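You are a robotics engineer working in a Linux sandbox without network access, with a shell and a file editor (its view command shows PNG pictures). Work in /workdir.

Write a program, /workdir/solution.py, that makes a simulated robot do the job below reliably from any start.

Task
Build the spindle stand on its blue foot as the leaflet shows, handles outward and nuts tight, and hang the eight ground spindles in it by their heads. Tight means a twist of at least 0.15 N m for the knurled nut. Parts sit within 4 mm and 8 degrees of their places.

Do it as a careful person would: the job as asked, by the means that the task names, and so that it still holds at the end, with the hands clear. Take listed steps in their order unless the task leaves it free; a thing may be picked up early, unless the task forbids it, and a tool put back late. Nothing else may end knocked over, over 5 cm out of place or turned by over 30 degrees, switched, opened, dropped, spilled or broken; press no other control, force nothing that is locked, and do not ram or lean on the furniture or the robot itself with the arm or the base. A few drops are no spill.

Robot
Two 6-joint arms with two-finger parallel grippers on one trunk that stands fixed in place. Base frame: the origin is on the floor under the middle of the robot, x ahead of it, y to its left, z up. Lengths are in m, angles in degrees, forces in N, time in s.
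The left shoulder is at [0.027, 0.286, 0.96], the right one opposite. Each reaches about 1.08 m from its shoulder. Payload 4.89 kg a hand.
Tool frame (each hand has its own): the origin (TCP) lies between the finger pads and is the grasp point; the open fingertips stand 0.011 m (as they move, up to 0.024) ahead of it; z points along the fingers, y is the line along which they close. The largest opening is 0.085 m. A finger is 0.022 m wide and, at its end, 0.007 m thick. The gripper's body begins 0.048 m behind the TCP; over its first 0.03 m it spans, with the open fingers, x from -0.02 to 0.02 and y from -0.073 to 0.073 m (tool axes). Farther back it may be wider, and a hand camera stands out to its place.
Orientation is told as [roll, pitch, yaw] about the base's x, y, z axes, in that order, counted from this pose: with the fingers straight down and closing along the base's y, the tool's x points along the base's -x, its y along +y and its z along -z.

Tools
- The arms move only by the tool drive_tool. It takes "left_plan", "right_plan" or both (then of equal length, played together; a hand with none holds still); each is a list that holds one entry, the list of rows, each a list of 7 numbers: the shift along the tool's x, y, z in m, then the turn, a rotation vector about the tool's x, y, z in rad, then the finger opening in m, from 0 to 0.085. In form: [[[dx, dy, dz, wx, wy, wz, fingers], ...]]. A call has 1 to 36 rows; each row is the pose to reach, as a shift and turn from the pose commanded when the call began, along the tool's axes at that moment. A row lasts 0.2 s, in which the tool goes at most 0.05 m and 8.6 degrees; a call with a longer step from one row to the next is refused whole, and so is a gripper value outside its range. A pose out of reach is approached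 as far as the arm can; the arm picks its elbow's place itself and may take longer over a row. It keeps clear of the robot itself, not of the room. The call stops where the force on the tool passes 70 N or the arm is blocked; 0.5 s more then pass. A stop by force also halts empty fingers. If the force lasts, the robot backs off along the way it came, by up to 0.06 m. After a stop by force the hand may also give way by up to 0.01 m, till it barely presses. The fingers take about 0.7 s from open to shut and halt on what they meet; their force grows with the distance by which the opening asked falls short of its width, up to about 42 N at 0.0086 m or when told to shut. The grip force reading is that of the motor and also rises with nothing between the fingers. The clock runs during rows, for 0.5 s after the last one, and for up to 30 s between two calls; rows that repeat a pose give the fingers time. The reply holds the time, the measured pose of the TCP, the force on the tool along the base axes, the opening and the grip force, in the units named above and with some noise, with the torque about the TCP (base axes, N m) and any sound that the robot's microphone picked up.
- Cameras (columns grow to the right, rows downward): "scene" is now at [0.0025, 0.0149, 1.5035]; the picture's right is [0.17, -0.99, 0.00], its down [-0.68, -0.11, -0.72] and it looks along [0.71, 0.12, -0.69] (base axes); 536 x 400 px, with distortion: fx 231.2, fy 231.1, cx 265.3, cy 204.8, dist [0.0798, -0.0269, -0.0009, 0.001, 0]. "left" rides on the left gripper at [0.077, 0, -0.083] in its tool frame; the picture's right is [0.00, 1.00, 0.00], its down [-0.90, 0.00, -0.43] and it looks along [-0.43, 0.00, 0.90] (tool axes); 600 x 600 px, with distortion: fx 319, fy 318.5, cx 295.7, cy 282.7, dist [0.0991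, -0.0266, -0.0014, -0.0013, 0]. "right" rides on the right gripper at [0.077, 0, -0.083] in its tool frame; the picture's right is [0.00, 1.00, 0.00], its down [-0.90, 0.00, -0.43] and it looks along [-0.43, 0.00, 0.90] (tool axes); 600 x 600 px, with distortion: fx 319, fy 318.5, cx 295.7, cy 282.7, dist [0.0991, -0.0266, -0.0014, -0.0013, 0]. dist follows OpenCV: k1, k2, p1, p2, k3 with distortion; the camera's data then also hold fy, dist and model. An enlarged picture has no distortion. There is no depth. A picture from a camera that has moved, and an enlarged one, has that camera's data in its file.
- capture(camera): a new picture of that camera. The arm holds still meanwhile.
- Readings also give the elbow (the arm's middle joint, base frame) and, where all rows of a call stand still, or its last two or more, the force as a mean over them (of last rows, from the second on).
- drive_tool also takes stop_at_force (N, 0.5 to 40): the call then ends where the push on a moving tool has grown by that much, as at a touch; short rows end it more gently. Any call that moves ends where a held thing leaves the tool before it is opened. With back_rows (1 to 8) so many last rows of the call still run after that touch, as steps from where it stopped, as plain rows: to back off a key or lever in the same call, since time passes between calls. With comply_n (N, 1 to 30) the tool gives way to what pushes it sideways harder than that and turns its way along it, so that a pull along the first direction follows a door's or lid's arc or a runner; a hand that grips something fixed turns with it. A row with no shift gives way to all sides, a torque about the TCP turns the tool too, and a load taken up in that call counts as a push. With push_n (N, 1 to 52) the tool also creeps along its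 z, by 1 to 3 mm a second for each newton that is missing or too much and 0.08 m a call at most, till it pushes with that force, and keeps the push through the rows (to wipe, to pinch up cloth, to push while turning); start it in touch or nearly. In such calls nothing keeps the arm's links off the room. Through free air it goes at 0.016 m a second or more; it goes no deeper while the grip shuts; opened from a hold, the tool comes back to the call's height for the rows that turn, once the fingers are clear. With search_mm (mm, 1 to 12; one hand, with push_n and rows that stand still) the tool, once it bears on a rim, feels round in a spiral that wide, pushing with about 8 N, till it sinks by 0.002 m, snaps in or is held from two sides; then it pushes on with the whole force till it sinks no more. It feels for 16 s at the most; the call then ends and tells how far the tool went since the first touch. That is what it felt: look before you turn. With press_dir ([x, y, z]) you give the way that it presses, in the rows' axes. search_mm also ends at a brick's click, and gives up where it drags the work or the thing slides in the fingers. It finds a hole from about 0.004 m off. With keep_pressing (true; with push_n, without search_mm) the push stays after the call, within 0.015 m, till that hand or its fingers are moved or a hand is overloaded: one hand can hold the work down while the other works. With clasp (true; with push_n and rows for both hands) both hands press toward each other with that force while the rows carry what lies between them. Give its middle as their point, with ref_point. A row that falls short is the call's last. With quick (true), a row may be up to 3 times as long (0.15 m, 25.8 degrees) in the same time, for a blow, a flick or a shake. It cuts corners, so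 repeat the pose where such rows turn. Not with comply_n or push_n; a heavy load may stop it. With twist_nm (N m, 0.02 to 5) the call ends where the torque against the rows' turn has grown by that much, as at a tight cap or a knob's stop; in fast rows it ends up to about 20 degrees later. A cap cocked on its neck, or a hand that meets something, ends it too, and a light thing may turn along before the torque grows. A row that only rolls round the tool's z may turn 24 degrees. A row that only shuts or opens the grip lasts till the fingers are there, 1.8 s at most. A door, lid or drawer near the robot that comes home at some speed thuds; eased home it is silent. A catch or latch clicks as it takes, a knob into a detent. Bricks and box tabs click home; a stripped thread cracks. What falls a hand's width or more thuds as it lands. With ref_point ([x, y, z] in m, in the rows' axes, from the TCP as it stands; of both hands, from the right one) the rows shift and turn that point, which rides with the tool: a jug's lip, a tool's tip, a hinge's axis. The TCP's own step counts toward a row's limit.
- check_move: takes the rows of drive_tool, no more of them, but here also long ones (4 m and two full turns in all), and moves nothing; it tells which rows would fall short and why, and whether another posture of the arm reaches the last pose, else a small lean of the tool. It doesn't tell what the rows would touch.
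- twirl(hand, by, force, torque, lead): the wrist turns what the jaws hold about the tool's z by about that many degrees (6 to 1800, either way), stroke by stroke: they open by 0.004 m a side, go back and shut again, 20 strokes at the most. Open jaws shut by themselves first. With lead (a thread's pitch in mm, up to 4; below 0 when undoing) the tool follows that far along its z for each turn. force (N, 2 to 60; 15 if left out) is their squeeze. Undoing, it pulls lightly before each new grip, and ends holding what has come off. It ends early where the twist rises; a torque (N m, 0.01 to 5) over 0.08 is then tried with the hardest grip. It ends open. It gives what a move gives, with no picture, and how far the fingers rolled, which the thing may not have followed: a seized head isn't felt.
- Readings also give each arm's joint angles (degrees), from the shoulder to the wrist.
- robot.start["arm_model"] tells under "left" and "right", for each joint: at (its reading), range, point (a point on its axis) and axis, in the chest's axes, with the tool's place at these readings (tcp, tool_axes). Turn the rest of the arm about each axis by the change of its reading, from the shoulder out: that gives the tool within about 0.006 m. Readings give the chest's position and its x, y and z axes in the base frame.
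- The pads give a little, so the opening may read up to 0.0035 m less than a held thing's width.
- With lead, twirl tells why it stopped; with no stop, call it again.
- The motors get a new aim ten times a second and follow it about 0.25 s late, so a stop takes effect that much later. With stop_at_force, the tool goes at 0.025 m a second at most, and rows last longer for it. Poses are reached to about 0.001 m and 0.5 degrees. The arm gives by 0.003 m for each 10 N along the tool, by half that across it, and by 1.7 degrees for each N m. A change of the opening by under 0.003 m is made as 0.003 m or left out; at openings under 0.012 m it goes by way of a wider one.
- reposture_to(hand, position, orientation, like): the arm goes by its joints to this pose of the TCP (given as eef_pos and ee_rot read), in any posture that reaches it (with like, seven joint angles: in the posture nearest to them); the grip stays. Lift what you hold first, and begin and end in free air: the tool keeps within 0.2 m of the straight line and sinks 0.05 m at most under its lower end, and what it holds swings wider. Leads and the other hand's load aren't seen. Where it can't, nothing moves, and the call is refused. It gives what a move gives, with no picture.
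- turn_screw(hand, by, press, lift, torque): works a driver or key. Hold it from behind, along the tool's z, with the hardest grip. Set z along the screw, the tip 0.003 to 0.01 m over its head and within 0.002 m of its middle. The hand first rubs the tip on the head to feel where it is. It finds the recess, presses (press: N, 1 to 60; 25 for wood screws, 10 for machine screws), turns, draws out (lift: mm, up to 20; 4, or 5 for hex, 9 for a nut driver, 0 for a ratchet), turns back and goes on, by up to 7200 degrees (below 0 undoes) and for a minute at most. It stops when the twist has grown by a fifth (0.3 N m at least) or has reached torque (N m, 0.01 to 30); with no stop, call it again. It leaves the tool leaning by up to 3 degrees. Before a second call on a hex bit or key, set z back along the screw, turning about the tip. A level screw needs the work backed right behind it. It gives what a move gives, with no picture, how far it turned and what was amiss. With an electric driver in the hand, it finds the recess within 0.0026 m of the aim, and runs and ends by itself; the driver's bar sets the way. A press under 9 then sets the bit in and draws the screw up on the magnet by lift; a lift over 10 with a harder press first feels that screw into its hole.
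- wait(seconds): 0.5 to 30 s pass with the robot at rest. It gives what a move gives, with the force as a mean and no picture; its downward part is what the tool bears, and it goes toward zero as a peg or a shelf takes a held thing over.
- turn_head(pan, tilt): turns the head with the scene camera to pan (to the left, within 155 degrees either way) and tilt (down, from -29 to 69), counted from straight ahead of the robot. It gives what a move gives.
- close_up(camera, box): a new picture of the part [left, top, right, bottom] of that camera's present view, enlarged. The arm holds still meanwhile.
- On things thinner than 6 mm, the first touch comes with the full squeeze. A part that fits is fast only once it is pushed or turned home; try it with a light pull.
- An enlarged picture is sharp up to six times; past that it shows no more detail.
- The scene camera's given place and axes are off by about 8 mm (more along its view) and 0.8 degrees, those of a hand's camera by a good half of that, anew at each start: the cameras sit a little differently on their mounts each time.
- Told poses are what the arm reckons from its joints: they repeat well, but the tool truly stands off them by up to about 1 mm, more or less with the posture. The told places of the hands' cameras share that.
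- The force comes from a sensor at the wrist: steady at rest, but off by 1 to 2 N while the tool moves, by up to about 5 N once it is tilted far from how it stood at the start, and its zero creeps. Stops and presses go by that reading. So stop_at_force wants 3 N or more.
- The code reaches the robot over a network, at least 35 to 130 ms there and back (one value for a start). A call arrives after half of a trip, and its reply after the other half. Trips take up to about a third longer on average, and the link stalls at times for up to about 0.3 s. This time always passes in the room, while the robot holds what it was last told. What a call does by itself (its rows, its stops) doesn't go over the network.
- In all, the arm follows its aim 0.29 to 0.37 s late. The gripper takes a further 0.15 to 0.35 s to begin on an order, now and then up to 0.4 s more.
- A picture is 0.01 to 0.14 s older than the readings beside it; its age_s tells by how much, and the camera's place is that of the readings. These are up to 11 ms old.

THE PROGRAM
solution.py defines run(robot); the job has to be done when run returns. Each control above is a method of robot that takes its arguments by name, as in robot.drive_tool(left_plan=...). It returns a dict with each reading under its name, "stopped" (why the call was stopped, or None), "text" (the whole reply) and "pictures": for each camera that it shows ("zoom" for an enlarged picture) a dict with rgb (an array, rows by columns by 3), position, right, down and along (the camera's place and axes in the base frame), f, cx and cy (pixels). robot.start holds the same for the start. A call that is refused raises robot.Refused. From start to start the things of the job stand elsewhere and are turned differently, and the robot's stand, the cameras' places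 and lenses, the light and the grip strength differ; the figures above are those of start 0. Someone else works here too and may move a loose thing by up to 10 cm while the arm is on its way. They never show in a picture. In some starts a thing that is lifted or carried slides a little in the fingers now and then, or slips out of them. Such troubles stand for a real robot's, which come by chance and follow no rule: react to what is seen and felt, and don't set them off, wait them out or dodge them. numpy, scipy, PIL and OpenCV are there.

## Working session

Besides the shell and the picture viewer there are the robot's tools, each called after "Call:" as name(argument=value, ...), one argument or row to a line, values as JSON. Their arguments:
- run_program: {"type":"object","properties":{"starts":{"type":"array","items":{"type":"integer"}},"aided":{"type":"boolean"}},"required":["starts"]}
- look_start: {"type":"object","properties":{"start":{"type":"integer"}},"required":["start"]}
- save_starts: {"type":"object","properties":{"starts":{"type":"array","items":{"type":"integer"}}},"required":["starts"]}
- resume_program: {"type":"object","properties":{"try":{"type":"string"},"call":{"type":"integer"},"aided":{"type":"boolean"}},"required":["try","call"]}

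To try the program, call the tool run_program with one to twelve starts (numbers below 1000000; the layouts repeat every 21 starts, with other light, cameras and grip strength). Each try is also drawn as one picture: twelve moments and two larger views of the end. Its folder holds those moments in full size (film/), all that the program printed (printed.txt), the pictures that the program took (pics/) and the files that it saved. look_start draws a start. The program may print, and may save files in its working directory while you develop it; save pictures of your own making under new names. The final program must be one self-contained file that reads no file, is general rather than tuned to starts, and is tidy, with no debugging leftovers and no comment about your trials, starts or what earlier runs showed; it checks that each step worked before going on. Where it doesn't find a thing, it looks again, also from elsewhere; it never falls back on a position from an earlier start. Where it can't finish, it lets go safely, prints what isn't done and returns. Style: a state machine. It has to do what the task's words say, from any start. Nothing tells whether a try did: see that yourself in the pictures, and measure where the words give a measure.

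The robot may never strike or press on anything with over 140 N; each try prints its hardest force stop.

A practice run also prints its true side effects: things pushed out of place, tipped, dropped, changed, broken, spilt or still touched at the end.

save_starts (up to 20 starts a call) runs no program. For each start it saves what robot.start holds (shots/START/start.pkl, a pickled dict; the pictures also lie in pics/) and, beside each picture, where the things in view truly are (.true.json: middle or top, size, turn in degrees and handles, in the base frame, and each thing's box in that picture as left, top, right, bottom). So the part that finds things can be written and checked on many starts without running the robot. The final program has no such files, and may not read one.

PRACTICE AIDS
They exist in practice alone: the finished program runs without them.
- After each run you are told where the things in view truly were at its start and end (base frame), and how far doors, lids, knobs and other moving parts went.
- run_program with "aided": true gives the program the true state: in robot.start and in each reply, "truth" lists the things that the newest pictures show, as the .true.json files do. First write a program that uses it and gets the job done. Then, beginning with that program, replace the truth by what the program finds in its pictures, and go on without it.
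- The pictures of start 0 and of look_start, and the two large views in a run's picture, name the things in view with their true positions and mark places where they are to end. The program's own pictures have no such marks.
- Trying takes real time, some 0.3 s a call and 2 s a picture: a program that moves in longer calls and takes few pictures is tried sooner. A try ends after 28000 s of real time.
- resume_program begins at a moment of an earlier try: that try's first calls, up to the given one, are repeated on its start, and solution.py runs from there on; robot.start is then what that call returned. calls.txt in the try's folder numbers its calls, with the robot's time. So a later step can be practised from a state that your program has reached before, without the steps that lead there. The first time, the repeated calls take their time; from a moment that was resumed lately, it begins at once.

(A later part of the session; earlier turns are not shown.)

```bash
cd /workdir; cat src/68_nuts.py
```

```text
# ---------------------------------------------------------------- step 5: the nuts

# A nut's frame lies in the middle of its knurl, z pointing away from the collar.
KNURL_RADIUS, KNURL_HALF, COLLAR_RADIUS, COLLAR_END = 0.011, 0.0055, 0.0078, 0.0105
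NUT_RIMS = np.array([(KNURL_HALF, 0.0103), (KNURL_HALF - 0.0006, KNURL_RADIUS), (0.0006 - KNURL_HALF, KNURL_RADIUS),
                     (0.0005 - COLLAR_END, COLLAR_RADIUS), (-COLLAR_END, 0.0073)])
NUT_WIDTH, NUT_OPENING = 2 * KNURL_RADIUS, 0.03
NUT_UNDER_TOOL = fingertip_lead(NUT_WIDTH) - KNURL_HALF + 0.0005
TIGHT = 0.3


def nut_shape(eye):
    """The rims of a nut that show from the eye, and the sides of its knurl."""
    def arc(z, radius, count, least):
        rim = circle(z * Z, radius, count)
        return rim[rim.across @ unit(level(eye)) > least]

    parts = [rod_outline(eye, KNURL_RADIUS, -KNURL_HALF, KNURL_HALF, 3)]
    steep = abs(unit(eye)[2])
    if steep < 0.2:
        parts += [arc(KNURL_HALF, 0.0106, 32, 0), arc(-KNURL_HALF, 0.0106, 32, 0), arc(-COLLAR_END, 0.0075, 24, 0.3)]
    elif eye[2] > 0:
        parts += [arc(KNURL_HALF, 0.0106, 32, -2), arc(KNURL_HALF, 0.0037, 24, -2), arc(-0.005, KNURL_RADIUS, 32, 0.2)]
    else:
        parts += [arc(-COLLAR_END, 0.0075, 24, -2), arc(-COLLAR_END, 0.0037, 24, -2),
                  arc(-KNURL_HALF, 0.0106, 32, -0.6), arc(0.005, KNURL_RADIUS, 32, 0.2)]
    return joined(parts)


def nut_reach(axes, normals):
    """How far a nut stands out from its middle along each normal, for each direction of its axis."""
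    along = (axes @ normals.T)[..., None]
    return (along * NUT_RIMS[:, 0] + np.sqrt(np.maximum(1 - along ** 2, 0)) * NUT_RIMS[:, 1]).max(-1)


def brass_outline(view, near, radius):
    """The normals of planes through the camera that touch the brass thing near a place, or None."""
    scale, middle = view.pixels_per_metre(near), view.project(near)
    rows, columns = np.indices(view.clear.shape)
    away = np.hypot(columns - middle[0], rows - middle[1])
    mask = is_brass(view.smooth(0.0002 * scale)) & (away < radius * scale) & (view.clear > 0)
    size = max(int(0.0012 * scale), 2)
    mask = cv2.morphologyEx(mask.astype(np.uint8), cv2.MORPH_OPEN, np.ones((size | 1,) * 2, np.uint8))
    labels = cv2.connectedComponents(mask)[1]
    counts = np.bincount(labels[(away < 0.012 * scale) & (labels > 0)], minlength=1)
    if counts.max() < (0.008 * scale) ** 2:
        return None
    hull = cv2.convexHull(np.argwhere(labels == counts.argmax())[:, ::-1].astype(np.float32))[:, 0]
    rays, sight = unit(view.ray(hull)), unit(near - view.pose.p)
    flat = rays / (rays @ sight)[:, None] - sight
    first = unit(np.cross(sight, view.pose.R[:, 0]))
    outward = np.array([about(sight, angle) @ first for angle in range(0, 360, 12)])
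    return unit(outward - (flat @ outward.T).max(0)[:, None] * sight)


def nut_guesses(views, near):
    """Some unlike poses of a nut whose outline fits the brass in the pictures, the best first."""
    count = 2000
    height = 1 - (2 * np.arange(count) + 1) / count
    turn = np.arange(count) * np.pi * (3 - np.sqrt(5))
    axes = np.c_[np.sqrt(1 - height ** 2)[:, None] * np.c_[np.cos(turn), np.sin(turn)], height]
    for radius in (0.024, 0.016):
        outlines = [(view, brass_outline(view, near, radius)) for view in views]
        outlines = [(view, normals) for view, normals in outlines if normals is not None]
        if len(outlines) < 2:
            return []
        normals = np.vstack([normals for _, normals in outlines])
        aims = np.concatenate([normals @ view.pose.p for view, normals in outlines]) - nut_reach(axes, normals)
        weights = np.ones_like(aims)
        for _ in range(6):
            middles = np.linalg.solve(np.einsum("kn,ni,nj->kij", weights, normals, normals),
                                      ((weights * aims) @ normals)[..., None])[..., 0]
            misses = middles @ normals.T - aims
            weights = 1 / (1 + (misses / 0.0004) ** 2)
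        misfits = np.minimum(np.abs(misses), 0.001).mean(1)
        near = middles[misfits.argmin()]
    guesses = []
    for _ in range(6):
        best = misfits.argmin()
        guesses.append((Pose(middles[best], rotation(swing(Z, axes[best]))), misfits[best]))
        misfits[axes @ axes[best] > 0.88] = np.inf
    return guesses


def face_marks(view, nut):
    """The share of the nut's face that is not plain in a picture, as it should be."""
    eye = nut.inverse()(view.pose.p)
    if abs(unit(eye)[2]) < 0.35:
        return 0.0
    z, radii = (KNURL_HALF, np.arange(0.0048, 0.0097, 0.0004)) if eye[2] > 0 else (-COLLAR_END, (0.0048, 0.0055, 0.0062))
    pixels = view.project(nut(np.array([circle(z * Z, radius, 24).points for radius in radii])))
    brightness = np.log(sample(view.smooth(1), pixels).mean(-1) + 8)
    return float((np.ptp(brightness, axis=0) > 0.2).mean())


def fit_nut(views, near):
    """The pose of the nut near a place, and how well the pictures bear it out."""
    best = (None, 0.0)
    for guess, misfit in nut_guesses(views, near):
        nut = refine(views, nut_shape, guess, leeway(0.001, 0.001, 0.001, 6, 6), (0.0012, 0.0007))
        marks = np.mean([face_marks(view, nut) for view in views])
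        score = agreement(views, nut_shape, nut, 0.0004) - 500 * misfit - 0.3 * marks
        note("    nut guess", guess.R[:, 2], round(misfit * 1e3, 2), "->", nut.R[:, 2], round(marks, 2), round(score, 2))
        if score > best[1]:
            best = (nut, score)
    return best


def brass_spots(bench, view, centre, half):
    """The places on the bench at which a picture shows a nut-sized patch of brass."""
    plan = Plan(at_height(centre, bench.top + 0.018), half, 0.002)
    brass = (plan.votes([bench.without_stand(view)], is_brass) > 0).astype(np.float32)
    brass[bench.rack.inverse()(plan.points)[..., 0] > 0.22] = 0
    filled, spots = cv2.GaussianBlur(brass, (0, 0), 3), []
    while filled.max() > 0.4 and len(spots) < 8:
        spots.append(plan.points.reshape(-1, 3)[filled.argmax()])
        filled[np.linalg.norm(plan.points - spots[-1], axis=-1) < 0.019] = 0
    return spots


def survey_nuts(bench):
    """Look for the loose nuts: on and round the rack, then farther off."""
    missing = len(CORNERS) - len(bench.nuts_on)
    bench.loose_nuts = []
    for arm, target in ((bench.right, bench.rack([-0.06, 0, 0])), (bench.right, bench.rack([0.05, -0.15, 0])),
                        (bench.left, bench.stand([0, -0.08, -FOOT_HEIGHT]))):
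        for view in bench.views(bench.call_up(arm), target, 0.33):
            if arm is bench.right:
                bench.follow_rack(view)
            for spot in brass_spots(bench, view, target, 0.3):
                if all(norm(level(spot - nut.p)) > 0.018 for nut in bench.loose_nuts):
                    bench.loose_nuts.append(Pose(spot))
            note("nuts", [nut.p for nut in bench.loose_nuts])
            if len(bench.loose_nuts) >= missing:
                return
        if bench.loose_nuts:
            return
    raise Setback("no nut was found")


def measure_nut(bench, arm, near):
    """The pose of the nut near a place, from enlarged pictures taken from three sides."""
    views = []
    for lean, turn in ((30, 45), (0, 0), (30, -45), (15, 90), (15, -90)):
        if bench.vantage(arm, near, 0.17, lean, turn) is None:
            continue
        bench.visit(arm, near, 0.17, lean=lean, turn=turn)
        views.append(bench.without_stand(arm.look_at([near], 50)))
        nut, score = fit_nut(views, near) if len(views) > 2 else (None, 0.0)
        if score > 0.5:
            note("nut", nut.p, nut.R[:, 2], nut.tilt, score)
            return nut
    raise Setback("the nut could not be made out")


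def among_nuts(bench, arm):
    return bench.all_things(arm) + [(nut, (0.011, 0.011, 0.011)) for nut in bench.loose_nuts]


def standing_flat(bench, arm, nut):
    """The nut's pose on the left arm's reckoning if it stands upright on a level place, else None."""
    height = nut.p[2] - COLLAR_END - arm.top
    support = min((0.0, BOARD_HEIGHT, BOARD_HEIGHT + BLOCK_HEIGHT), key=lambda level: abs(level - height))
    if nut.tilt < 8 and abs(support - height) < 0.003:
        return Pose(at_height(nut.p, bench.top + support + COLLAR_END))
    return None


def screwing_grasp(bench, nut):
    """The left hand's grasp from straight above on an upright nut, or None if there is no room or reach."""
    arm, place = bench.left, nut.p + NUT_UNDER_TOOL * Z
    turns = np.arange(-90, 91, 15)
    grasps = [Pose(place, tool_axes(arm.bearing(place) + turn)) for turn in turns]
    gaps = room(grasps, NUT_OPENING, among_nuts(bench, arm))
    best = (np.minimum(gaps, 0.005) - 1e-5 * np.abs(turns)).argmax()
    return grasps[best] if gaps[best] > 0.002 and bench.allows(arm, grasps[best], grasps[best].shifted(0.06 * Z)) else None


def nut_grasps(bench, arm, nut):
    """The grasps on a nut for which there is room, each as a pose, the width gripped and a cost."""
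    axis = nut.R[:, 2]
    first = unit(np.cross(axis, Z)) if 5 < nut.tilt < 175 else unit(np.cross(axis, X))
    ways = [(about(axis, spin) @ first, nut.p, NUT_WIDTH) for spin in range(0, 360, 15)]
    ways += [(side * axis, nut([0, 0, (KNURL_HALF - COLLAR_END) / 2]), KNURL_HALF + COLLAR_END) for side in (-1, 1)]
    grasps, things = [], among_nuts(bench, arm)
    for across, middle, width in ways:
        poses, costs = [], []
        for lean, bite, aside in product(range(-40, 41, 10), (0.001, 0.0035, 0.006), (0, -0.004, 0.004)):
            ahead = about(across, lean) @ unit(across[2] * across - Z)
            if abs(across[2]) < 0.6 and ahead[2] < -0.7 and (bite > 0.003 or abs(ahead @ axis) > 0.7):
                axes = np.column_stack([np.cross(across, ahead), across, ahead])
                poses.append(Pose(middle + axes @ [aside, 0, bite - fingertip_lead(width)], axes))
                costs.append((1 + ahead[2]) + 40 * (0.006 - bite) + 20 * abs(aside))
        if poses:
            gaps = room(poses, width + NUT_OPENING - NUT_WIDTH, things)
            grasps += [(pose, width, cost + cramp(gap)) for pose, cost, gap in zip(poses, costs, gaps) if gap > 0.0008]
    return grasps


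def cramp(gap):
    return (max(0.004 - gap, 0) / 0.003) ** 2


def landing_cost(before, after):
    """How bad it is to let a nut go at a tilt, given the tilt at which it lay; None where it may fall any way."""
    if after < 26:
        return (after / 22) ** 2
    if 80 < after < 108:
        return (3 if before > 115 else 8) + ((after - 92) / 14) ** 2
    return 12 if after > 160 else None


def set_down_pose(bench, arm, held, width, lean):
    """Where the hand, at a lean, can set its nut down on the rack for the left hand to take; or None."""
    axis = tool_axes(0, lean, 180) @ held.R[:, 2]
    low = nut_reach(axis[None], -Z[None])[0, 0]
    rack, things = Pose(at_height(bench.rack.p, arm.top + BOARD_HEIGHT), bench.rack.R), among_nuts(bench, arm)
    spots = [rack([x, y, 0]) for y in (0.06, 0.112, 0.0, -0.06) for x in (-0.046, -0.078)]
    if axis[2] > 0.8:
        spots += [rack([0, y, BLOCK_HEIGHT]) for y in (0.06, 0.0, -0.06)]
    choices = []
    for spot in spots:
        upright = Pose(at_height(spot, spot[2] - arm.top + bench.top + COLLAR_END))
        if any(norm(level(spot - nut.p)) < 0.036 for nut in bench.loose_nuts):
            continue
        if axis[2] > 0.8 and screwing_grasp(bench, upright) is None:
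            continue
        axes = [tool_axes(rack.yaw + head, lean, 180) for head in range(0, 360, 15)]
        poses = [Pose(spot + (low + 0.001) * Z - R @ held.p, R) for R in axes]
        gaps = room(poses, width + NUT_OPENING - NUT_WIDTH, things)
        choices += [(cramp(gap) + 0.01 * len(choices) / 24, pose) for gap, pose in zip(gaps, poses) if gap > 0.001]
    for _, pose in sorted(choices, key=lambda choice: choice[0]):
        if bench.allows(arm, pose, pose.shifted(0.05 * Z)):
            return pose
    return None


def plan_turning(bench, arm, nut):
    """The grasp and the setting down that bring a nut nearest to standing upright."""
    plans = []
    for grasp, width, cost in nut_grasps(bench, arm, nut):
        held = grasp.inverse() @ nut
        for lean in range(-40, 81, 5):
            landing = landing_cost(nut.tilt, angle_between(tool_axes(0, lean, 180) @ held.R[:, 2], Z))
            if landing is not None:
                plans.append((cost + landing + (lean / 70) ** 2, grasp, width, held, lean))
    reached, placed = {}, {}
    for cost, grasp, width, held, lean in sorted(plans, key=lambda plan: plan[0]):
        if id(grasp) not in reached:
            reached[id(grasp)] = bench.allows(arm, grasp, grasp.shifted(-0.03 * grasp.R[:, 2]), grasp.shifted(0.05 * Z))
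        kind = (lean, *np.round(np.r_[held.p * 1000, held.R[:, 2] * 10]))
        if reached[id(grasp)] and kind not in placed and len(placed) < 150:
            placed[kind] = set_down_pose(bench, arm, held, width, lean)
            if placed[kind] is not None:
                note("plan", round(cost, 2), "pick", grasp.R[:, 2], width, held.p * 1e3, "place lean", lean, placed[kind].R[:, 2], bench.rack.inverse()((placed[kind] @ held).p), (placed[kind] @ held).tilt, len(placed))
                return grasp, width, placed[kind]
    raise Setback("there is no way to take hold of the nut")


def turn_nut(bench, arm, nut):
    """Take a nut and set it down nearer to upright, within the left hand's reach; returns where."""
    grasp, width, place = plan_turning(bench, arm, nut)
    opening = width + NUT_OPENING - NUT_WIDTH
    bench.go(arm, grasp.shifted(-0.03 * grasp.R[:, 2]), opening)
    seen = sight(arm.look_at([nut.p], 50), nut_shape, nut, unit(nut.p - arm.pose(CAMERA)), "nut")
    take(arm, grasp.shifted(seen.p - nut.p), 0.03, width, slack=0.003)
    held = arm.pose.inverse() @ seen
    arm.shift(0.04 * Z, step=0.01)
    bench.go(arm, place.shifted(0.03 * Z))
    check_hold(arm, width, "nut")
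    arm.settle(place.shifted(0.005 * Z), held.p, within=0.001)
    arm.shift(-0.009 * Z, step=0.002, stop_at_force=4)
    note("set down", (arm.pose.p - place.p) * 1e3, arm.force)
    spot = (arm.pose @ held).p
    arm.grip(opening + 0.002)
    arm.shift(0.035 * unit(Z - arm.pose.R[:, 2]), step=0.01)
    return spot


def fetch_nut(bench, nut):
    """Take an upright nut from above with the left hand; returns its pose in the hand."""
    arm, grasp = bench.left, screwing_grasp(bench, nut)
    bench.go(arm, grasp.shifted(0.03 * Z), NUT_OPENING)
    seen = sight(arm.look_at([nut.p], 50), nut_shape, nut, Z, "nut")
    take(arm, grasp.shifted(seen.p - nut.p), 0.03, NUT_WIDTH)
    held = arm.pose.inverse() @ Pose(seen.p, arm.pose.R @ FINGERS_DOWN)
    arm.shift(0.03 * Z, step=0.01)
    return held


def nut_seat(stand, corner):
    """The pose of a nut that is screwed home."""
    return stand @ Pose(CORNERS[corner] + (HANDLE_TOP + COLLAR_END) * Z)


def nut_on_stud(view, seat):
    """How high over its seat a picture shows a nut on the stud, or None."""
    fits = [follow([view], nut_shape, seat.shifted(height * Z), 0, 0, leeway(0.0005, 0.0005, 0.002))
            for height in np.arange(0, 0.0121, 0.003)]
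    nut, share = max(fits, key=lambda fit: fit[1])
    note("nut on stud", (nut.p - seat.p) * 1e3, share)
    return nut.p[2] - seat.p[2] if share > 0.6 else None


def set_nut(bench, held, corner):
    """Lower the nut in the hand onto a stud, and keep hold of it."""
    arm = bench.left

    def seat():
        return nut_seat(bench.stand, corner).p

    def hand_over(height):
        return Pose(seat() + height * Z, about(Z, arm.bearing(seat()))) @ held.inverse()

    stud = STUD_TIP - HANDLE_TOP
    bench.go(arm, hand_over(stud + 0.015))
    for _ in range(4):
        check_hold(arm, NUT_WIDTH, "nut")
        bench.follow_plate(arm.look())
        nut = arm.pose @ held
        nut, share = follow([arm.look_at([nut.p], 50)], nut_shape, nut, 0, 0, leeway(0.001, 0.0005))
        note("nut in hand", (nut.p - (arm.pose @ held).p) * 1e3, share)
        held = arm.pose.inverse() @ nut
        arm.settle(hand_over(stud + 0.002), held.p, within=0.0003)
        arm.shift(-(stud + 0.002) * Z, step=0.003, stop_at_force=5)
        note("on stud", ((arm.pose @ held).p - seat()) * 1e3, arm.force)
        if ((arm.pose @ held).p - seat())[2] < stud - 0.005:
            return
        arm.move(hand_over(stud + 0.015), step=0.01)
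    raise Setback("the nut would not go over the stud")


def regrip_nut(bench, corner):
    """Take hold of a nut that is on its stud already."""
    arm, seat = bench.left, nut_seat(bench.stand, corner)
    grasp = Pose(seat.p + NUT_UNDER_TOOL * Z, tool_axes(arm.bearing(seat.p)))
    bench.go(arm, grasp.shifted(0.04 * Z), NUT_OPENING)
    bench.follow_plate(arm.look())
    moved = nut_seat(bench.stand, corner)
    height = nut_on_stud(arm.look_at([moved.p], 50), moved)
    if height is None:
        raise Setback("there is no nut on the stud")
    take(arm, grasp.shifted(moved.p - seat.p + height * Z), 0.025, NUT_WIDTH)


def tighten_nut(bench, corner):
    """Twirl a nut down its stud until it is tight."""
    arm, seat = bench.left, nut_seat(bench.stand, corner)
    if not holds(arm, NUT_WIDTH):
        regrip_nut(bench, corner)
    for _ in range(8):
        reply = bench.link.call("twirl", hand="left", by=1800, force=15, torque=TIGHT, lead=1)
        note("twirled", reply["fingers rolled"], reply["stopped"], (arm.pose.p - seat.p) * 1e3)
        if reply["stopped"]:
            break
    arm.opening = arm.width
    height = nut_on_stud(arm.look_at([seat.p], 50), nut_seat(bench.stand, corner))
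    arm.shift(0.04 * Z)
    if not reply["stopped"] or height is None or height > 0.0025:
        raise Setback("the nut is not tight")
```

```bash
cd /workdir; cat src/70_spindles.py src/80_review.py src/90_job.py
```

```text
# ---------------------------------------------------------------- step 6: the spindles

SHANK_WIDTH, HEAD_WIDTH = 0.008, 0.012


def head_face(eye):
    """The end face of a spindle's head, with its dark centre hole."""
    return joined([circle(SPINDLE_LENGTH * Z, 0.0045, 24), circle(SPINDLE_LENGTH * Z, 0.0015, 16, 1)])


def tip_shape(eye):
    """A spindle's lower end, seen steeply from above."""
    rim = circle(0.0012 * Z, 0.004, 40)
    return joined([rim[rim.across @ unit(level(eye)) > 0.1], rod_outline(eye, 0.004, 0.002, 0.03, 6)])


def find_spindle(bench):
    """The pose of the spindle in the rack that lies nearest to the stand."""
    axis = np.linspace(0.01, 0.13, 25)[:, None] * Z
    for view in bench.views(bench.right, bench.rack([0.07, 0, 0.02]), 0.3):
        if bench.follow_rack(view):
            for slot in SPINDLE_SLOTS[::-1]:
                pixels = view.project((bench.rack @ slot)(axis))
                if (view.shows(pixels) & ~is_wood(sample(view.image, pixels))).mean() > 0.7:
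                    return bench.rack @ slot
    raise Setback("no spindle was found in the rack")


def fetch_spindle(bench, spindle):
    """Take a spindle by its shank with the right hand; returns its pose in that hand."""
    arm, opening = bench.right, 0.019
    for lean in range(10, 46, 5):
        axes = tool_axes(heading(spindle.R[:, 2]), lean)
        grasp = Pose(spindle(0.063 * Z) + (0.008 - fingertip_lead(SHANK_WIDTH)) * axes[:, 2], axes)
        if bench.allows(arm, grasp, grasp.shifted(0.12 * Z)):
            break
    else:
        raise Setback("the spindle is out of reach")
    bench.go(arm, grasp.shifted(-0.035 * grasp.R[:, 2]), opening)
    seen = sight(arm.look(), spindle_shape, spindle, Z, "spindle")
    take(arm, grasp.shifted(seen.p - spindle.p), 0.035, SHANK_WIDTH)
    held = arm.pose.inverse() @ seen
    arm.load = held(rod_points(SPINDLE_LENGTH))
    arm.shift(0.04 * Z, step=0.01)
    return held


def head_grasp(spindle, across):
    """The grasp on a spindle's head from beyond its end, with the camera on the side of `across`."""
    ahead = -spindle.R[:, 2]
    side = unit(across - (across @ ahead) * ahead)
    return Pose(spindle((SHANK + 0.008 + fingertip_lead(HEAD_WIDTH)) * Z),
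                np.column_stack([side, np.cross(ahead, side), ahead]))


def pass_spindle(bench, held):
    """Hand the spindle's head from the right hand to the left; returns its pose in the left hand."""
    giver, taker = bench.right, bench.left
    lean = 90 - angle_between(held.R[:, 2], Z)
    for tilt, head, y in product((45, 55, 65), (75, 90, 60), (0.04, 0.08, 0.0)):
        offer = Pose(bench.rack([-0.03, y, 0.17]), tool_axes(head, lean + 90 - tilt))
        grasp = head_grasp(offer @ held, offer.R[:, 1])
        before = grasp.shifted(-0.035 * grasp.R[:, 2])
        if (bench.allows(giver, offer) and bench.allows(taker, grasp, before)
                and room([grasp, offer], 0.03, bench.all_things(taker)).min() > 0.015):
            break
    else:
        raise Setback("the hands cannot meet")
    bench.go(giver, offer)
    check_hold(giver, SHANK_WIDTH, "spindle")
    bench.go(taker, before.shifted(-0.03 * grasp.R[:, 2]), 0.026)
    taker.move(before)
    spindle = giver.pose @ held
    seen, share = find_head(taker.look_at([spindle(0.126 * Z)], 60), spindle, 0.008)
    note("offered", spindle.inverse()(seen.p) * 1e3, share)
    if share < 0.5:
        raise Setback("the spindle's head is not where it should be")
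    take(taker, head_grasp(seen, giver.pose.R[:, 1]), 0.035, HEAD_WIDTH)
    note("both", taker.force, giver.force)
    held = taker.pose.inverse() @ seen
    taker.load = held(rod_points(SPINDLE_LENGTH))
    giver.grip(0.03)
    giver.shift(-0.06 * giver.pose.R[:, 2])
    return held


def find_head(view, spindle, reach):
    """A spindle's pose, shifted to where a picture shows its head's face; and how well it does."""
    spindle = scan([view], head_face, spindle, reach, step=0.0005)
    spindle = refine([view], head_face, spindle, leeway(0.001, 0.001, 0.002), (0.0008, 0.0005, 0.0003))
    return spindle, agreement([view], head_face, spindle, 0.0002)


def hangs(view, mouth):
    """Whether a picture shows a spindle's head resting on the mouth of a hole."""
    place = Pose(mouth - SHANK * Z)
    seen, share = find_head(view, place, 0.002)
    note("  hangs", (seen.p - place.p) * 1e3, share)
    return share > 0.6 and norm(seen.p - place.p) < 0.0035


def hanging_spindle(view, guess):
    """Measure the spindle that hangs from the hand, by its head's face and by its tip."""
    head, share = find_head(view, guess, 0.008)
    if share < 0.5:
        raise Setback("the spindle does not sit in the fingers as it should")
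    tip = scan([view], tip_shape, head, 0.004, step=0.0005)
    tip = refine([view], tip_shape, tip, leeway(0.001, 0.001), (0.0008, 0.0005))
    note("spindle in hand", (head.p - guess.p) * 1e3, share, "tip", (tip.p - head.p) * 1e3, agreement([view], tip_shape, tip, 0.0004))
    lean = swing(head.R[:, 2], head(SPINDLE_LENGTH * Z) - tip.p)
    return Pose(tip.p, rotation(lean) @ head.R)


def hang_spindle(bench, held, hole):
    """Lower the spindle in the left hand through a hole until its head rests on the plate."""
    arm = bench.left

    def mouth():
        return bench.stand(HOLES[hole] + PLATE_TOP * Z)

    def hand_over(height):
        axes = tool_axes(bench.stand.yaw + 90)
        axes = rotation(swing(axes @ held.R[:, 2], Z)) @ axes
        return Pose(mouth() + height * Z - axes @ held.p, axes)

    def depth():
        return (mouth() - (arm.pose @ held).p)[2]

    bench.go(arm, hand_over(0.048))
    for _ in range(4):
        check_hold(arm, HEAD_WIDTH, "spindle")
        spindle = arm.pose @ held
        view = arm.look_at([spindle.p, spindle(SPINDLE_LENGTH * Z), mouth()], 30)
        seen, share = follow([view], hole_shape, Pose(mouth()), 0.006, 0, leeway(0.002, 0.002))
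        note("hole", (seen.p - mouth()) * 1e3, share)
        if share < 0.6:
            raise Setback("the stand is no longer where it was")
        bench.stand = bench.stand.shifted(seen.p - mouth())
        held = arm.pose.inverse() @ hanging_spindle(view, spindle)
        arm.settle(hand_over(0.004), held.p, within=0.0003)
        touched = arm.shift(-0.013 * Z, step=0.003, stop_at_force=4)
        note("down", touched, ((arm.pose @ held).p - mouth()) * 1e3, arm.force)
        if depth() < 0.005:
            arm.feel(5, 0.003)
            note("felt", ((arm.pose @ held).p - mouth()) * 1e3, arm.force)
        if depth() > 0.004:
            break
        arm.move(hand_over(0.048), step=0.02)
    else:
        raise Setback("the spindle would not enter its hole")
    arm.shift(-(SHANK + 0.003 - depth()) * Z, step=0.005, stop_at_force=6)
    note("hung", ((arm.pose @ held).p - mouth()) * 1e3, arm.force)
    arm.grip(0.021)
    arm.shift(0.05 * Z)
    if not hangs(arm.look_at([mouth() + 0.014 * Z], 50), mouth()):
        raise Setback("the spindle does not hang by its head")


# ---------------------------------------------------------------- looking over the stand


def stand_in(bench, view):
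    """The stand's pose as a picture shows it, by its plate once that is on, else by its foot; or None."""
    if not bench.plate_on:
        foot = bench.foot_in(view, bench.stand.p, 0.3)
        return foot and Pose(at_height(foot.p, bench.stand.p[2]), about(Z, foot.yaw))
    middle, shape = bench.stand(PLATE_TOP * Z), plate_with(bench.handles_on, bench.spindles_in)
    plate, score = find_flat([view], is_yellow, [(0.0, 0.0, 0.085, 0.064)], middle, 0.2, 0.004,
                             bench.stand.yaw + np.arange(-90, 90, 3), 0.012)
    plate, share = follow([view], shape, plate, 0.027, 3, leeway(0.002, 0.002, yaw=1))
    note("stand by yellow", score, plate.p, plate.yaw, share)
    return plate @ Pose(-PLATE_TOP * Z) if score > 0.5 and share > 0.45 else None


def locate_stand(bench, arm):
    """Find the stand again, wherever it has got to."""
    for view in bench.views(arm, bench.stand(0.06 * Z), 0.33):
        stand = stand_in(bench, view)
        if stand is not None:
            bench.stand = stand
            return
    raise Setback("the stand was not found")


def sits(views, shape, place):
    """Whether the pictures show a part in its place."""
    pose, share = follow(views, shape, place, 0, 0, leeway(0.0005, 0.0005, 0.002))
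    note("  sits", shape.__name__, (pose.p - place.p) * 1e3, share)
    return share > 0.55 and norm(pose.p - place.p) < 0.0035


def review_frame(bench, arm):
    """Take stock of the legs, and see whether the plate lies on them."""
    views = [bench.view(arm, bench.stand(0.06 * Z), 0.3, lean=lean, turn=turn) for lean, turn in ((0, 0), (35, 25))]
    bench.plate_on = len(bench.legs_in) == len(CORNERS) and sits(views, plate_shape, bench.stand @ Pose(PLATE_TOP * Z))
    if len(bench.legs_in) < len(CORNERS):
        bench.legs_in = [k for k in range(len(CORNERS)) if sits(views, leg_shape, bench.stand @ leg_place(k))]


def parts_at_end(bench, view, end):
    """What a picture shows in place at one end of the plate: the handle, nuts with their heights, spindles."""
    plate = bench.stand @ Pose(PLATE_TOP * Z)
    plate = follow([view], plate_with(bench.handles_on, bench.spindles_in), plate, 0.005, 0, leeway(0.002, 0.002))[0]
    stand, found = plate @ Pose(-PLATE_TOP * Z), {}
    marks = handle_place(stand, end)([[x, y, z] for x, z in ((-0.005, 0), (0.005, 0), (0.0335, -0.003))
                                      for y in np.linspace(-0.02, 0.02, 7)])
    if is_green(sample(view.image, view.project(marks))).mean() > 0.85:
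        found["handle", end] = 0.0
    for k in np.nonzero(CORNERS[:, 0] * end > 0)[0].tolist():
        height = nut_on_stud(view, nut_seat(stand, k))
        if height is not None:
            found["nut", k] = height
    for k in np.nonzero(HOLES[:, 0] * end > 0)[0].tolist():
        if hangs(view, stand(HOLES[k] + PLATE_TOP * Z)):
            found["spindle", k] = 0.0
    return found


def review_top(bench, arm):
    """Take stock of the parts on the plate; one that seems to be missing is looked for from other sides."""
    expected = {*product(["handle"], bench.handles_on), *product(["nut"], bench.nuts_on),
                *product(["spindle"], bench.spindles_in)}
    found = {}
    for lean, turn in ((0, 0), (20, 35), (20, -35)):
        for end in HANDLE_ENDS:
            bench.visit(arm, bench.stand([0.06 * end, 0, PLATE_TOP]), 0.22, lean=lean, turn=turn)
            view = arm.look_at(bench.stand([[x * end, y, HANDLE_TOP] for x in (0, 0.135) for y in (-0.065, 0.065)]))
            found.update(parts_at_end(bench, view, end))
        if expected <= set(found):
            break
    bench.handles_on, bench.nuts_on, bench.spindles_in = ([k for name, k in found if name == kind]
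                                                          for kind in ("handle", "nut", "spindle"))
    bench.nuts_tight = [k for k in bench.nuts_on if k in bench.nuts_tight and found["nut", k] < 0.003]


def review_stand(bench, arm):
    """Take stock of the parts that are in their places."""
    if not bench.plate_on:
        review_frame(bench, arm)
    locate_stand(bench, arm)
    if bench.plate_on:
        review_top(bench, arm)
    note("review", bench.legs_in, bench.plate_on, bench.handles_on, bench.nuts_on, bench.nuts_tight, bench.spindles_in)


# ---------------------------------------------------------------- the state machine

MOST_SETBACKS = 5


class State(Enum):
    SURVEY = auto()
    PLACE_FOOT = auto()
    CALIBRATE_RIGHT = auto()
    FETCH_LEG = auto()
    SEAT_LEG = auto()
    FETCH_PLATE = auto()
    SEAT_PLATE = auto()
    FETCH_HANDLE = auto()
    SEAT_HANDLE = auto()
    FIND_NUT = auto()
    TURN_NUT = auto()
    FETCH_NUT = auto()
    SET_NUT = auto()
    TIGHTEN_NUT = auto()
    FETCH_SPINDLE = auto()
    PASS_SPINDLE = auto()
    HANG_SPINDLE = auto()
    RECOVER = auto()
    INSPECT = auto()
    GIVE_UP = auto()
    FINISH = auto()
    END = auto()


# The states that begin with a part in a hand: which hand, and how wide the part is there.
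CARRYING = {State.SEAT_LEG: ("left", LEG_SIDE), State.SEAT_PLATE: ("left", PLATE_THICKNESS),
            State.SEAT_HANDLE: ("left", BAR_WIDTH), State.SET_NUT: ("left", NUT_WIDTH),
            State.PASS_SPINDLE: ("right", SHANK_WIDTH), State.HANG_SPINDLE: ("left", HEAD_WIDTH)}


def first_missing(places, filled):
    return next(place for place in places if place not in filled)


class Job:
    """Each state is a method that does one step, checks it, and returns the next state."""

    def __init__(self, bench):
        self.bench = bench
        self.state = self.failed = State.SURVEY
        self.setbacks = self.turnings = 0
        self.least_lacking = np.inf
        self.foot_placed = self.right_calibrated = self.legs_found = False
        self.held = self.end = self.nut = self.nut_near = None

    def run(self):
        while self.state is not State.END:
            checkpoint(self)
            try:
                self.state = getattr(self, self.state.name.lower())()
            except Setback as setback:
                print(f"{self.state.name}: {setback}")
                self.state = self.after_setback()

    def after_setback(self):
        if self.state in (State.GIVE_UP, State.FINISH):
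            return State.END
        if self.state is not State.RECOVER:
            self.failed = self.state
        self.setbacks += 1
        return State.RECOVER if self.setbacks <= MOST_SETBACKS else State.GIVE_UP

    def left_to_do(self):
        """The steps in the leaflet's order, each with its first state and how many parts it still lacks."""
        bench = self.bench
        return [(State.PLACE_FOOT, "foot", int(not self.foot_placed)),
                (State.FETCH_LEG, "leg", len(CORNERS) - len(bench.legs_in)),
                (State.FETCH_PLATE, "plate", int(not bench.plate_on)),
                (State.FETCH_HANDLE, "handle", len(HANDLE_ENDS) - len(bench.handles_on)),
                (State.TIGHTEN_NUT, "tightening", len(bench.nuts_on) - len(bench.nuts_tight)),
                (State.FIND_NUT, "nut", len(CORNERS) - len(bench.nuts_on)),
                (State.FETCH_SPINDLE, "spindle", len(HOLES) - len(bench.spindles_in))]

    def next_step(self):
        steps = [(state, count) for state, _, count in self.left_to_do() if count]
        lacking = sum(count for _, count in steps)
        if lacking < self.least_lacking:
            self.least_lacking, self.setbacks = lacking, 0
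        if self.foot_placed and not self.right_calibrated:
            return State.CALIBRATE_RIGHT
        return steps[0][0] if steps else State.INSPECT

    # -- getting ready

    def survey(self):
        bench = self.bench
        bench.call_up(bench.left)
        bench.find_foot()
        bench.call_up(bench.right)
        bench.find_rack()
        bench.standing_legs = [bench.rack @ slot for slot in LEG_SLOTS]
        bench.stand = bench.calibrate(bench.call_up(bench.left))
        return self.next_step()

    def place_foot(self):
        bench = self.bench
        bench.call_up(bench.left)
        measure_foot(bench)
        pivot, goal = place_for_foot(bench, [bench.view(bench.left, bench.stand(-FOOT_HEIGHT * Z) - 0.03 * X, 0.45)])
        for _ in range(4):
            if norm(bench.stand.p - goal.p) < 0.012 and abs(wrap(bench.stand.yaw - goal.yaw)) < 6:
                self.foot_placed = True
                return self.next_step()
            slide_foot(bench, pivot, goal)
            measure_foot(bench)
        raise Setback("the foot would not go to its place")

    def calibrate_right(self):
        self.bench.calibrate(self.bench.call_up(self.bench.right))
        self.right_calibrated = True
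        return self.next_step()

    # -- the leaflet's steps

    def fetch_leg(self):
        bench = self.bench
        bench.call_up(bench.left)
        if not self.legs_found:
            find_legs(bench)
            self.legs_found = True
        self.held = fetch_leg(bench)
        return State.SEAT_LEG

    def seat_leg(self):
        corner = first_missing(range(len(CORNERS)), self.bench.legs_in)
        seat_leg(self.bench, self.held, corner)
        self.bench.legs_in.append(corner)
        return self.next_step()

    def fetch_plate(self):
        self.bench.call_up(self.bench.left)
        self.held = fetch_plate(self.bench)
        return State.SEAT_PLATE

    def seat_plate(self):
        seat_plate(self.bench, self.held)
        self.bench.plate_on = True
        return self.next_step()

    def fetch_handle(self):
        self.bench.call_up(self.bench.left)
        self.held, self.end = fetch_handle(self.bench)
        return State.SEAT_HANDLE

    def seat_handle(self):
        seat_handle(self.bench, self.held, self.end)
        self.bench.handles_on.append(self.end)
        return self.next_step()

    def find_nut(self):
        bench = self.bench
        if self.nut_near is None:
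            survey_nuts(bench)
            bench.loose_nuts.sort(key=lambda nut: nut.p[1])
            self.nut_near = bench.loose_nuts.pop().p
        near, self.nut_near = self.nut_near, None
        self.nut = measure_nut(bench, bench.call_up(bench.right), near)
        upright = standing_flat(bench, bench.right, self.nut)
        if upright is None or screwing_grasp(bench, upright) is None:
            return State.TURN_NUT
        self.nut = upright
        return State.FETCH_NUT

    def turn_nut(self):
        self.turnings += 1
        if self.turnings > 4:
            self.turnings = 0
            raise Setback("the nut would not stand upright")
        self.nut_near = turn_nut(self.bench, self.bench.right, self.nut)
        return State.FIND_NUT

    def fetch_nut(self):
        self.turnings = 0
        self.bench.call_up(self.bench.left)
        self.held = fetch_nut(self.bench, self.nut)
        return State.SET_NUT

    def set_nut(self):
        corner = first_missing(range(len(CORNERS)), self.bench.nuts_on)
        set_nut(self.bench, self.held, corner)
        self.bench.nuts_on.append(corner)
        return State.TIGHTEN_NUT

    def tighten_nut(self):
        corner = first_missing(self.bench.nuts_on[::-1], self.bench.nuts_tight)
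        tighten_nut(self.bench, corner)
        self.bench.nuts_tight.append(corner)
        return self.next_step()

    def fetch_spindle(self):
        bench = self.bench
        bench.go(bench.left, Pose(bench.stand([-0.02, -0.05, 0.3]), tool_axes()))
        self.held = fetch_spindle(bench, find_spindle(bench))
        return State.PASS_SPINDLE

    def pass_spindle(self):
        self.held = pass_spindle(self.bench, self.held)
        return State.HANG_SPINDLE

    def hang_spindle(self):
        hole = first_missing(range(len(HOLES)), self.bench.spindles_in)
        hang_spindle(self.bench, self.held, hole)
        self.bench.spindles_in.append(hole)
        return self.next_step()

    # -- checks, setbacks and the end

    def inspect(self):
        """Look the finished stand over."""
        review_stand(self.bench, self.bench.call_up(self.bench.left))
        if self.next_step() is not State.INSPECT:
            raise Setback("a part is not in its place")
        return State.FINISH

    def recover(self):
        """Get the hands clear, look at the stand again, and go on from what is found."""
        bench, self.legs_found = self.bench, False
        side, width = CARRYING.get(self.failed, (None, 0.0))
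        carrier = getattr(bench, side) if side and holds(getattr(bench, side), width) else None
        for arm in (bench.left, bench.right):
            bench.clear(arm, keep_hold=arm is carrier)
        if self.failed is State.SURVEY:
            return State.SURVEY
        if not self.right_calibrated:
            bench.call_up(bench.left)
            measure_foot(bench)
            return State.PLACE_FOOT
        if carrier is None:
            review_stand(bench, bench.call_up(bench.left))
            return self.next_step()
        if carrier is bench.left:
            bench.stand_aside(carrier)
            locate_stand(bench, bench.right)
            bench.park(bench.right)
        return self.failed

    def give_up(self):
        print("Not done:", ", ".join(f"{count} x {name}" for _, name, count in self.left_to_do() if count) or "the last check")
        for arm in (self.bench.left, self.bench.right):
            self.bench.put_down(arm)
        return State.FINISH

    def finish(self):
        for arm in (self.bench.left, self.bench.right):
            self.bench.clear(arm)
            self.bench.park(arm)
        return State.END


def run(robot):
    Job(Bench(robot)).run()
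```

```bash
cd /workdir; cat dev/tail.py dev/off.py dev/quick.py dev/all.py dev/ed.py; ls runs | tail -30
```

```text
# ======== development only
import pickle, os, time as _time
np.set_printoptions(precision=4, suppress=True, linewidth=200)
class Recorder:
    def __init__(s, robot):
        s._r = robot; s.start = robot.start; s.Refused = robot.Refused; s.n = 0; s.log = []
        s._save('start', {}, robot.start)
    def _save(s, name, kw, r):
        r = dict(r); pics = {}
        for k, p in r.get('pictures', {}).items():
            p = dict(p); f = f'i{s.n:04d}_{k}.png'; cv2.imwrite(f, p['rgb'][:, :, ::-1]); p['rgb'] = f; pics[k] = p
        r['pictures'] = pics
        with open('rec.pkl', 'ab') as f: pickle.dump((s.n, name, kw, r), f)
    def __getattr__(s, name):
        def f(**kw):
            try: r = getattr(s._r, name)(**kw)
            except s.Refused as e:
                with open('rec.pkl', 'ab') as g: pickle.dump((s.n, 'refused', kw, {'text': str(e)}), g)
                raise
            s.n += 1; s._save(name, kw, r)
            x = extra(r)
            if x and x != 'every row is in reach' and name not in ('close_up', 'twirl') and (not x.startswith('stopped in row') or '|' in x): print(f'   [{s.n} {name}]', x[:400])
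            return r
        return f
def extra(r):
    skip = ('left_', 'right_', 'clock', 'chest', 'head', 'left joints', 'right joints', 'pictures', 'truth', 'taken')
    return ' | '.join(l for l in r['text'].split('\n') if l and not l.startswith(skip))
def info(a, tag=''):
    l = a.link.readings; d = a.side
    print(f"{tag:12s}#{a.link.robot.n} t={l['clock']} p={l[d+'_eef_pos']} r={l[d+'_ee_rot']} F={l[d+'_force']} T={l[d+'_wrist_torque']} w={l[d+'_width']} g={l[d+'_gripper_force']}", 'STOP' if l['stopped'] else '')
def truth(link, name):
    return [(t['centre'], t['yaw'], t['tilt']) for t in link.readings.get('truth') or [] if name in t['name']]
def records(folder):
    out = []
    with open(f'/workdir/runs/{folder}/rec.pkl', 'rb') as f:
        while True:
            try: out.append(pickle.load(f))
            except EOFError: return out
def with_pics(folder, r):
    r = dict(r); r['pictures'] = {k: dict(p, rgb=cv2.imread(f'/workdir/runs/{folder}/' + p['rgb'])[:, :, ::-1].copy()) for k, p in r['pictures'].items()}
    return r
class Resumed:
    def __init__(s, robot, folder):
        s._r = robot; s.now = robot.start; s.start = with_pics(folder, records(folder)[0][3]); s.Refused = robot.Refused
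    def __getattr__(s, n): return getattr(s._r, n)
def resumed(robot, folder, n):
    r = Resumed(robot, folder); rec = Recorder(r); rec.n = n; link = Link(rec); link.readings.update(r.now)
    return link
_rec = None
import builtins as _b
_LOG = None if os.getcwd() == '/workdir' else 'log.txt'
def print(*a, **k):
    if _LOG is None: return _b.print(*a)
    with open(_LOG, 'a') as f: _b.print(*a, file=f)
    if a and isinstance(a[0], str) and (a[0].split(':')[0] in State.__members__ or a[0].startswith('Not done') or 'left the tool' in str(a[-1])): _b.print(f'#{_rec.n}', ' '.join(map(str, a))[:110])
def note(*a):
    print(f'#{_rec.n if _rec else 0}', *[round(x, 4) if isinstance(x, float) else x for x in a])
def begin(robot):
    global _rec
    _rec = Recorder(robot); return Bench(_rec)
def save(bench, name):
    d = {k: v for k, v in vars(bench).items() if k not in ('link', 'left', 'right')}
    enc = lambda v: ('P', v.p, v.R) if isinstance(v, Pose) else [enc(x) for x in v] if isinstance(v, list) else v
    d = {k: enc(v) for k, v in d.items()}
    pickle.dump((_rec.n, d, [(a.mount, a.gains, a.opening, a.top) for a in (bench.left, bench.right)]), open(f'state_{name}.pkl', 'wb'))
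    print('SAVED', name, _rec.n)
def restore(robot, folder, name):
    global _rec
    n, d, arms = pickle.load(open(f'/workdir/runs/{folder}/state_{name}.pkl', 'rb'))
    r = Resumed(robot, folder); _rec = Recorder(r); _rec.n = n; b = Bench(_rec); b.link.readings.update(r.now)
    dec = lambda v: Pose(v[1], v[2]) if isinstance(v, tuple) and len(v) == 3 and isinstance(v[0], str) else [dec(x) for x in v] if isinstance(v, list) else v
    for k, v in d.items():
        if k != 'top': setattr(b, k, dec(v))
    for a, s in zip((b.left, b.right), arms): a.mount, a.gains, a.opening, a.top = (*s, 0.74)[:4]
    return b
def _enc(v): return ('P', v.p, v.R) if isinstance(v, Pose) else ('S', v.name) if isinstance(v, State) else [_enc(x) for x in v] if isinstance(v, list) else v
def _dec(v):
    if isinstance(v, tuple) and len(v) and isinstance(v[0], str): return Pose(v[1], v[2]) if v[0] == 'P' else State[v[1]]
    return [_dec(x) for x in v] if isinstance(v, list) else v
_t0 = _time.time()
def checkpoint(job):
    b = job.bench
    d = dict(job={k: _enc(v) for k, v in vars(job).items() if k != 'bench'},
             bench={k: _enc(v) for k, v in vars(b).items() if k not in ('link', 'left', 'right')},
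             arms=[(a.mount, a.gains, a.opening, a.top) for a in (b.left, b.right)])
    with open('states.pkl', 'ab') as f: pickle.dump((_rec.n, d), f)
    print(f"== #{_rec.n} {job.state.name} t={b.link.readings['clock']:.0f} real={_time.time()-_t0:.0f} cpu={_time.process_time():.0f}", flush=True)
def states(folder):
    out = []
    with open(f'/workdir/runs/{folder}/states.pkl', 'rb') as f:
        while True:
            try: out.append(pickle.load(f))
            except EOFError: return out
def load_state(job, folder, n):
    d = [d for k, d in states(folder) if k <= n][-1]; b = job.bench
    for k, v in d['job'].items(): setattr(job, k, _dec(v))
    for k, v in d['bench'].items(): setattr(b, k, _dec(v))
    for a, s in zip((b.left, b.right), d['arms']): a.mount, a.gains, a.opening, a.top = s
def resume_job(robot, folder, n):
    global _rec
    r = Resumed(robot, folder); _rec = Recorder(r); _rec.n = n; b = Bench(_rec); b.link.readings.update(r.now)
    job = Job(b); load_state(job, folder, n); return job
"""offline helpers: exec the sources, load recorded views"""
import glob,sys,time
exec(''.join(open(f).read() for f in sorted(glob.glob('/workdir/src/*.py')))+open('/workdir/dev/tail.py').read())
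_cache={}
def recs(folder):
    if folder not in _cache: _cache[folder]=records(folder)
    return _cache[folder]
def view(folder,n,mount=np.zeros(6),side=None):
    acc={}
    for k,name,kw,r in recs(folder):
        acc.update(r)
        if k==n and r.get('pictures'):
            side=side or kw.get('camera'); r=with_pics(folder,acc)
            pic=r['pictures'].get('zoom') or r['pictures'][side]
            if side=='scene': v=View(pic)
            else:
                tool=Pose(r[side+'_eef_pos'],Rotation.from_euler('xyz',r[side+'_ee_rot'],degrees=True).as_matrix()@FINGERS_DOWN)
                v=View(pic,mount,1.0,tool,r[side+'_width'])
            v.reply=r; return v
def oldview(f,mount=np.zeros(6),side='left'):
    pic,r,_=pickle.load(open(f'/workdir/runs/{f}.pkl','rb'))
    tool=Pose(r[side+'_eef_pos'],Rotation.from_euler('xyz',r[side+'_ee_rot'],degrees=True).as_matrix()@FINGERS_DOWN)
    return View(pic,mount,1.0,tool,r[side+'_width'])
def draw(v,items=(),k=1,mask=False,gain=1.3,label=None):
    im=np.clip(v.image*gain,0,255).astype(np.uint8)
    if mask: im[cv2.morphologyEx(v.clear,cv2.MORPH_GRADIENT,np.ones((2,2),np.uint8))>0]=(0,255,255)
    im=cv2.resize(im,None,fx=k,fy=k,interpolation=cv2.INTER_CUBIC)
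    for j,it in enumerate(items):
        P=seen_from(v,it[0],it[1]).placed(it[1]).points if isinstance(it,tuple) else np.reshape(it,(-1,3))
        for u in np.clip(v.project(P),-1e3,1e4): cv2.circle(im,(int(round(((u[0]+.5)*k-.5)*16)),int(round(((u[1]+.5)*k-.5)*16))),16,[(255,0,0),(0,255,0),(255,0,255)][j%3],-1,cv2.LINE_AA,4)
    im=np.ascontiguousarray(im[::-1,::-1])
    if label: cv2.putText(im,str(label),(4,16),0,0.5,(255,255,255),1)
    return im
def show(ims,nc=3,S=None):
    S=S or max(max(i.shape[:2]) for i in ims); a=[]
    for im in ims:
        if im.ndim==2: im=np.dstack([im]*3)
        im=np.clip(im,0,255).astype(np.uint8); k=S/max(im.shape[:2])
        if k!=1: im=cv2.resize(im,None,fx=k,fy=k,interpolation=cv2.INTER_AREA if k<1 else cv2.INTER_CUBIC)
        c=np.zeros((S,S,3),np.uint8); c[:im.shape[0],:im.shape[1]]=im[:S,:S]; a.append(c)
    while len(a)%nc: a.append(np.zeros((S,S,3),np.uint8))
    cv2.imwrite('/workdir/pics/m.png',np.vstack([np.hstack(a[i:i+nc]) for i in range(0,len(a),nc)])[:,:,::-1])
M0=np.r_[np.array([-2.8112,3.3612,-6.7835])/1000,np.radians([0.3903,0.1759,0.4389])]
def crop(v,items,point,half=30,k=6,gain=1.5):
    im=draw(v,items,k=k,gain=gain); u=v.project(point); x,y=(im.shape[1]-u[0]*k,im.shape[0]-u[1]*k)
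    return im[max(0,int(y-half*k)):int(y+half*k),max(0,int(x-half*k)):int(x+half*k)]
def calls(folder,a,b,side='left'):
    for k,name,kw,r in recs(folder):
        if a<=k<=b:
            pl=[len(v[0]) for n,v in kw.items() if n.endswith('_plan')]
            sd=[n[:-5] for n in kw if n.endswith('_plan')]; sd=sd[0] if sd else side
            o={n:v for n,v in kw.items() if not n.endswith('_plan')}
            print(k,name,sd if pl else '',pl or '',o or '',*([r['clock'],r[sd+'_eef_pos'],r[sd+'_ee_rot'],'F',r[sd+'_force'],'w',r[sd+'_width'],r[sd+'_joint angles']] if sd+'_eef_pos' in r else []),extra(r)[:160] if name!='close_up' else '')
def truths(folder,a,b,word=''):
    for k,name,kw,r in recs(folder):
        if a<=k<=b and r.get('truth') and r.get('pictures'):
            print(k,[(t['name'].split()[-1],t['centre'],t['yaw'],t['tilt']) for t in r['truth'] if word in t['name']])
class FakeRobot:
    Refused=Exception
    def __init__(s,folder): s.start=with_pics(folder,recs(folder)[0][3])
def job_at(folder,n):
    b=Bench(FakeRobot(folder)); job=Job(b); load_state(job,folder,n)
    for k,name,kw,r in recs(folder):
        if k<=n and name!='refused': b.link.readings.update({a:v for a,v in r.items() if a!='pictures'})
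    return job
def seen(folder,n):
    """the view of call n with the calibration known then"""
    b=job_at(folder,n).bench; side=[kw['camera'] for k,name,kw,r in recs(folder) if k==n and 'camera' in kw][0]; a=getattr(b,side)
    v=view(folder,n,a.mount); v.image*=a.gains; return v
def quick_tighten(bench, corner):
    arm = bench.left
    bench.link.call("twirl", hand="left", by=200, force=15, torque=TIGHT, lead=1)
    arm.opening = arm.width
    arm.shift(0.04 * Z)
def run(robot):
    globals()['tighten_nut'] = quick_tighten
    real = nut_on_stud
    globals()['nut_on_stud'] = lambda view, seat: None if real(view, seat) is None else 0.0
    Job(begin(robot)).run()
def run(robot):
    Job(begin(robot)).run()
def sub(f,a,b,n=1):
    f='/workdir/src/'+f if '/' not in f else f
    s=open(f).read(); assert s.count(a)>=1,(f,a); assert n!=1 or s.count(a)==1,(f,a,s.count(a)); open(f,'w').write(s.replace(a,b))
def cut(f,a,b,new):
    """replace from the start of a up to the start of b (None: the end)"""
    f='/workdir/src/'+f; s=open(f).read(); assert s.count(a)==1,(f,a,s.count(a)); i=s.index(a); j=len(s) if b is None else s.index(b,i+1)
    open(f,'w').write(s[:i]+new+s[j:])
002_start1
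003_start0
004_start0
005_start0
006_start0
007_start0
008_start1
009_start1
010_start1
011_start1
012_start1
013_start1
014_start1
015_start1
016_start1
017_start1
018_start1
019_start0
019_start2
020_start2
022_start3
022_start4
023_start10
023_start3
023_start4
023_start5
023_start6
023_start7
023_start8
023_start9
```

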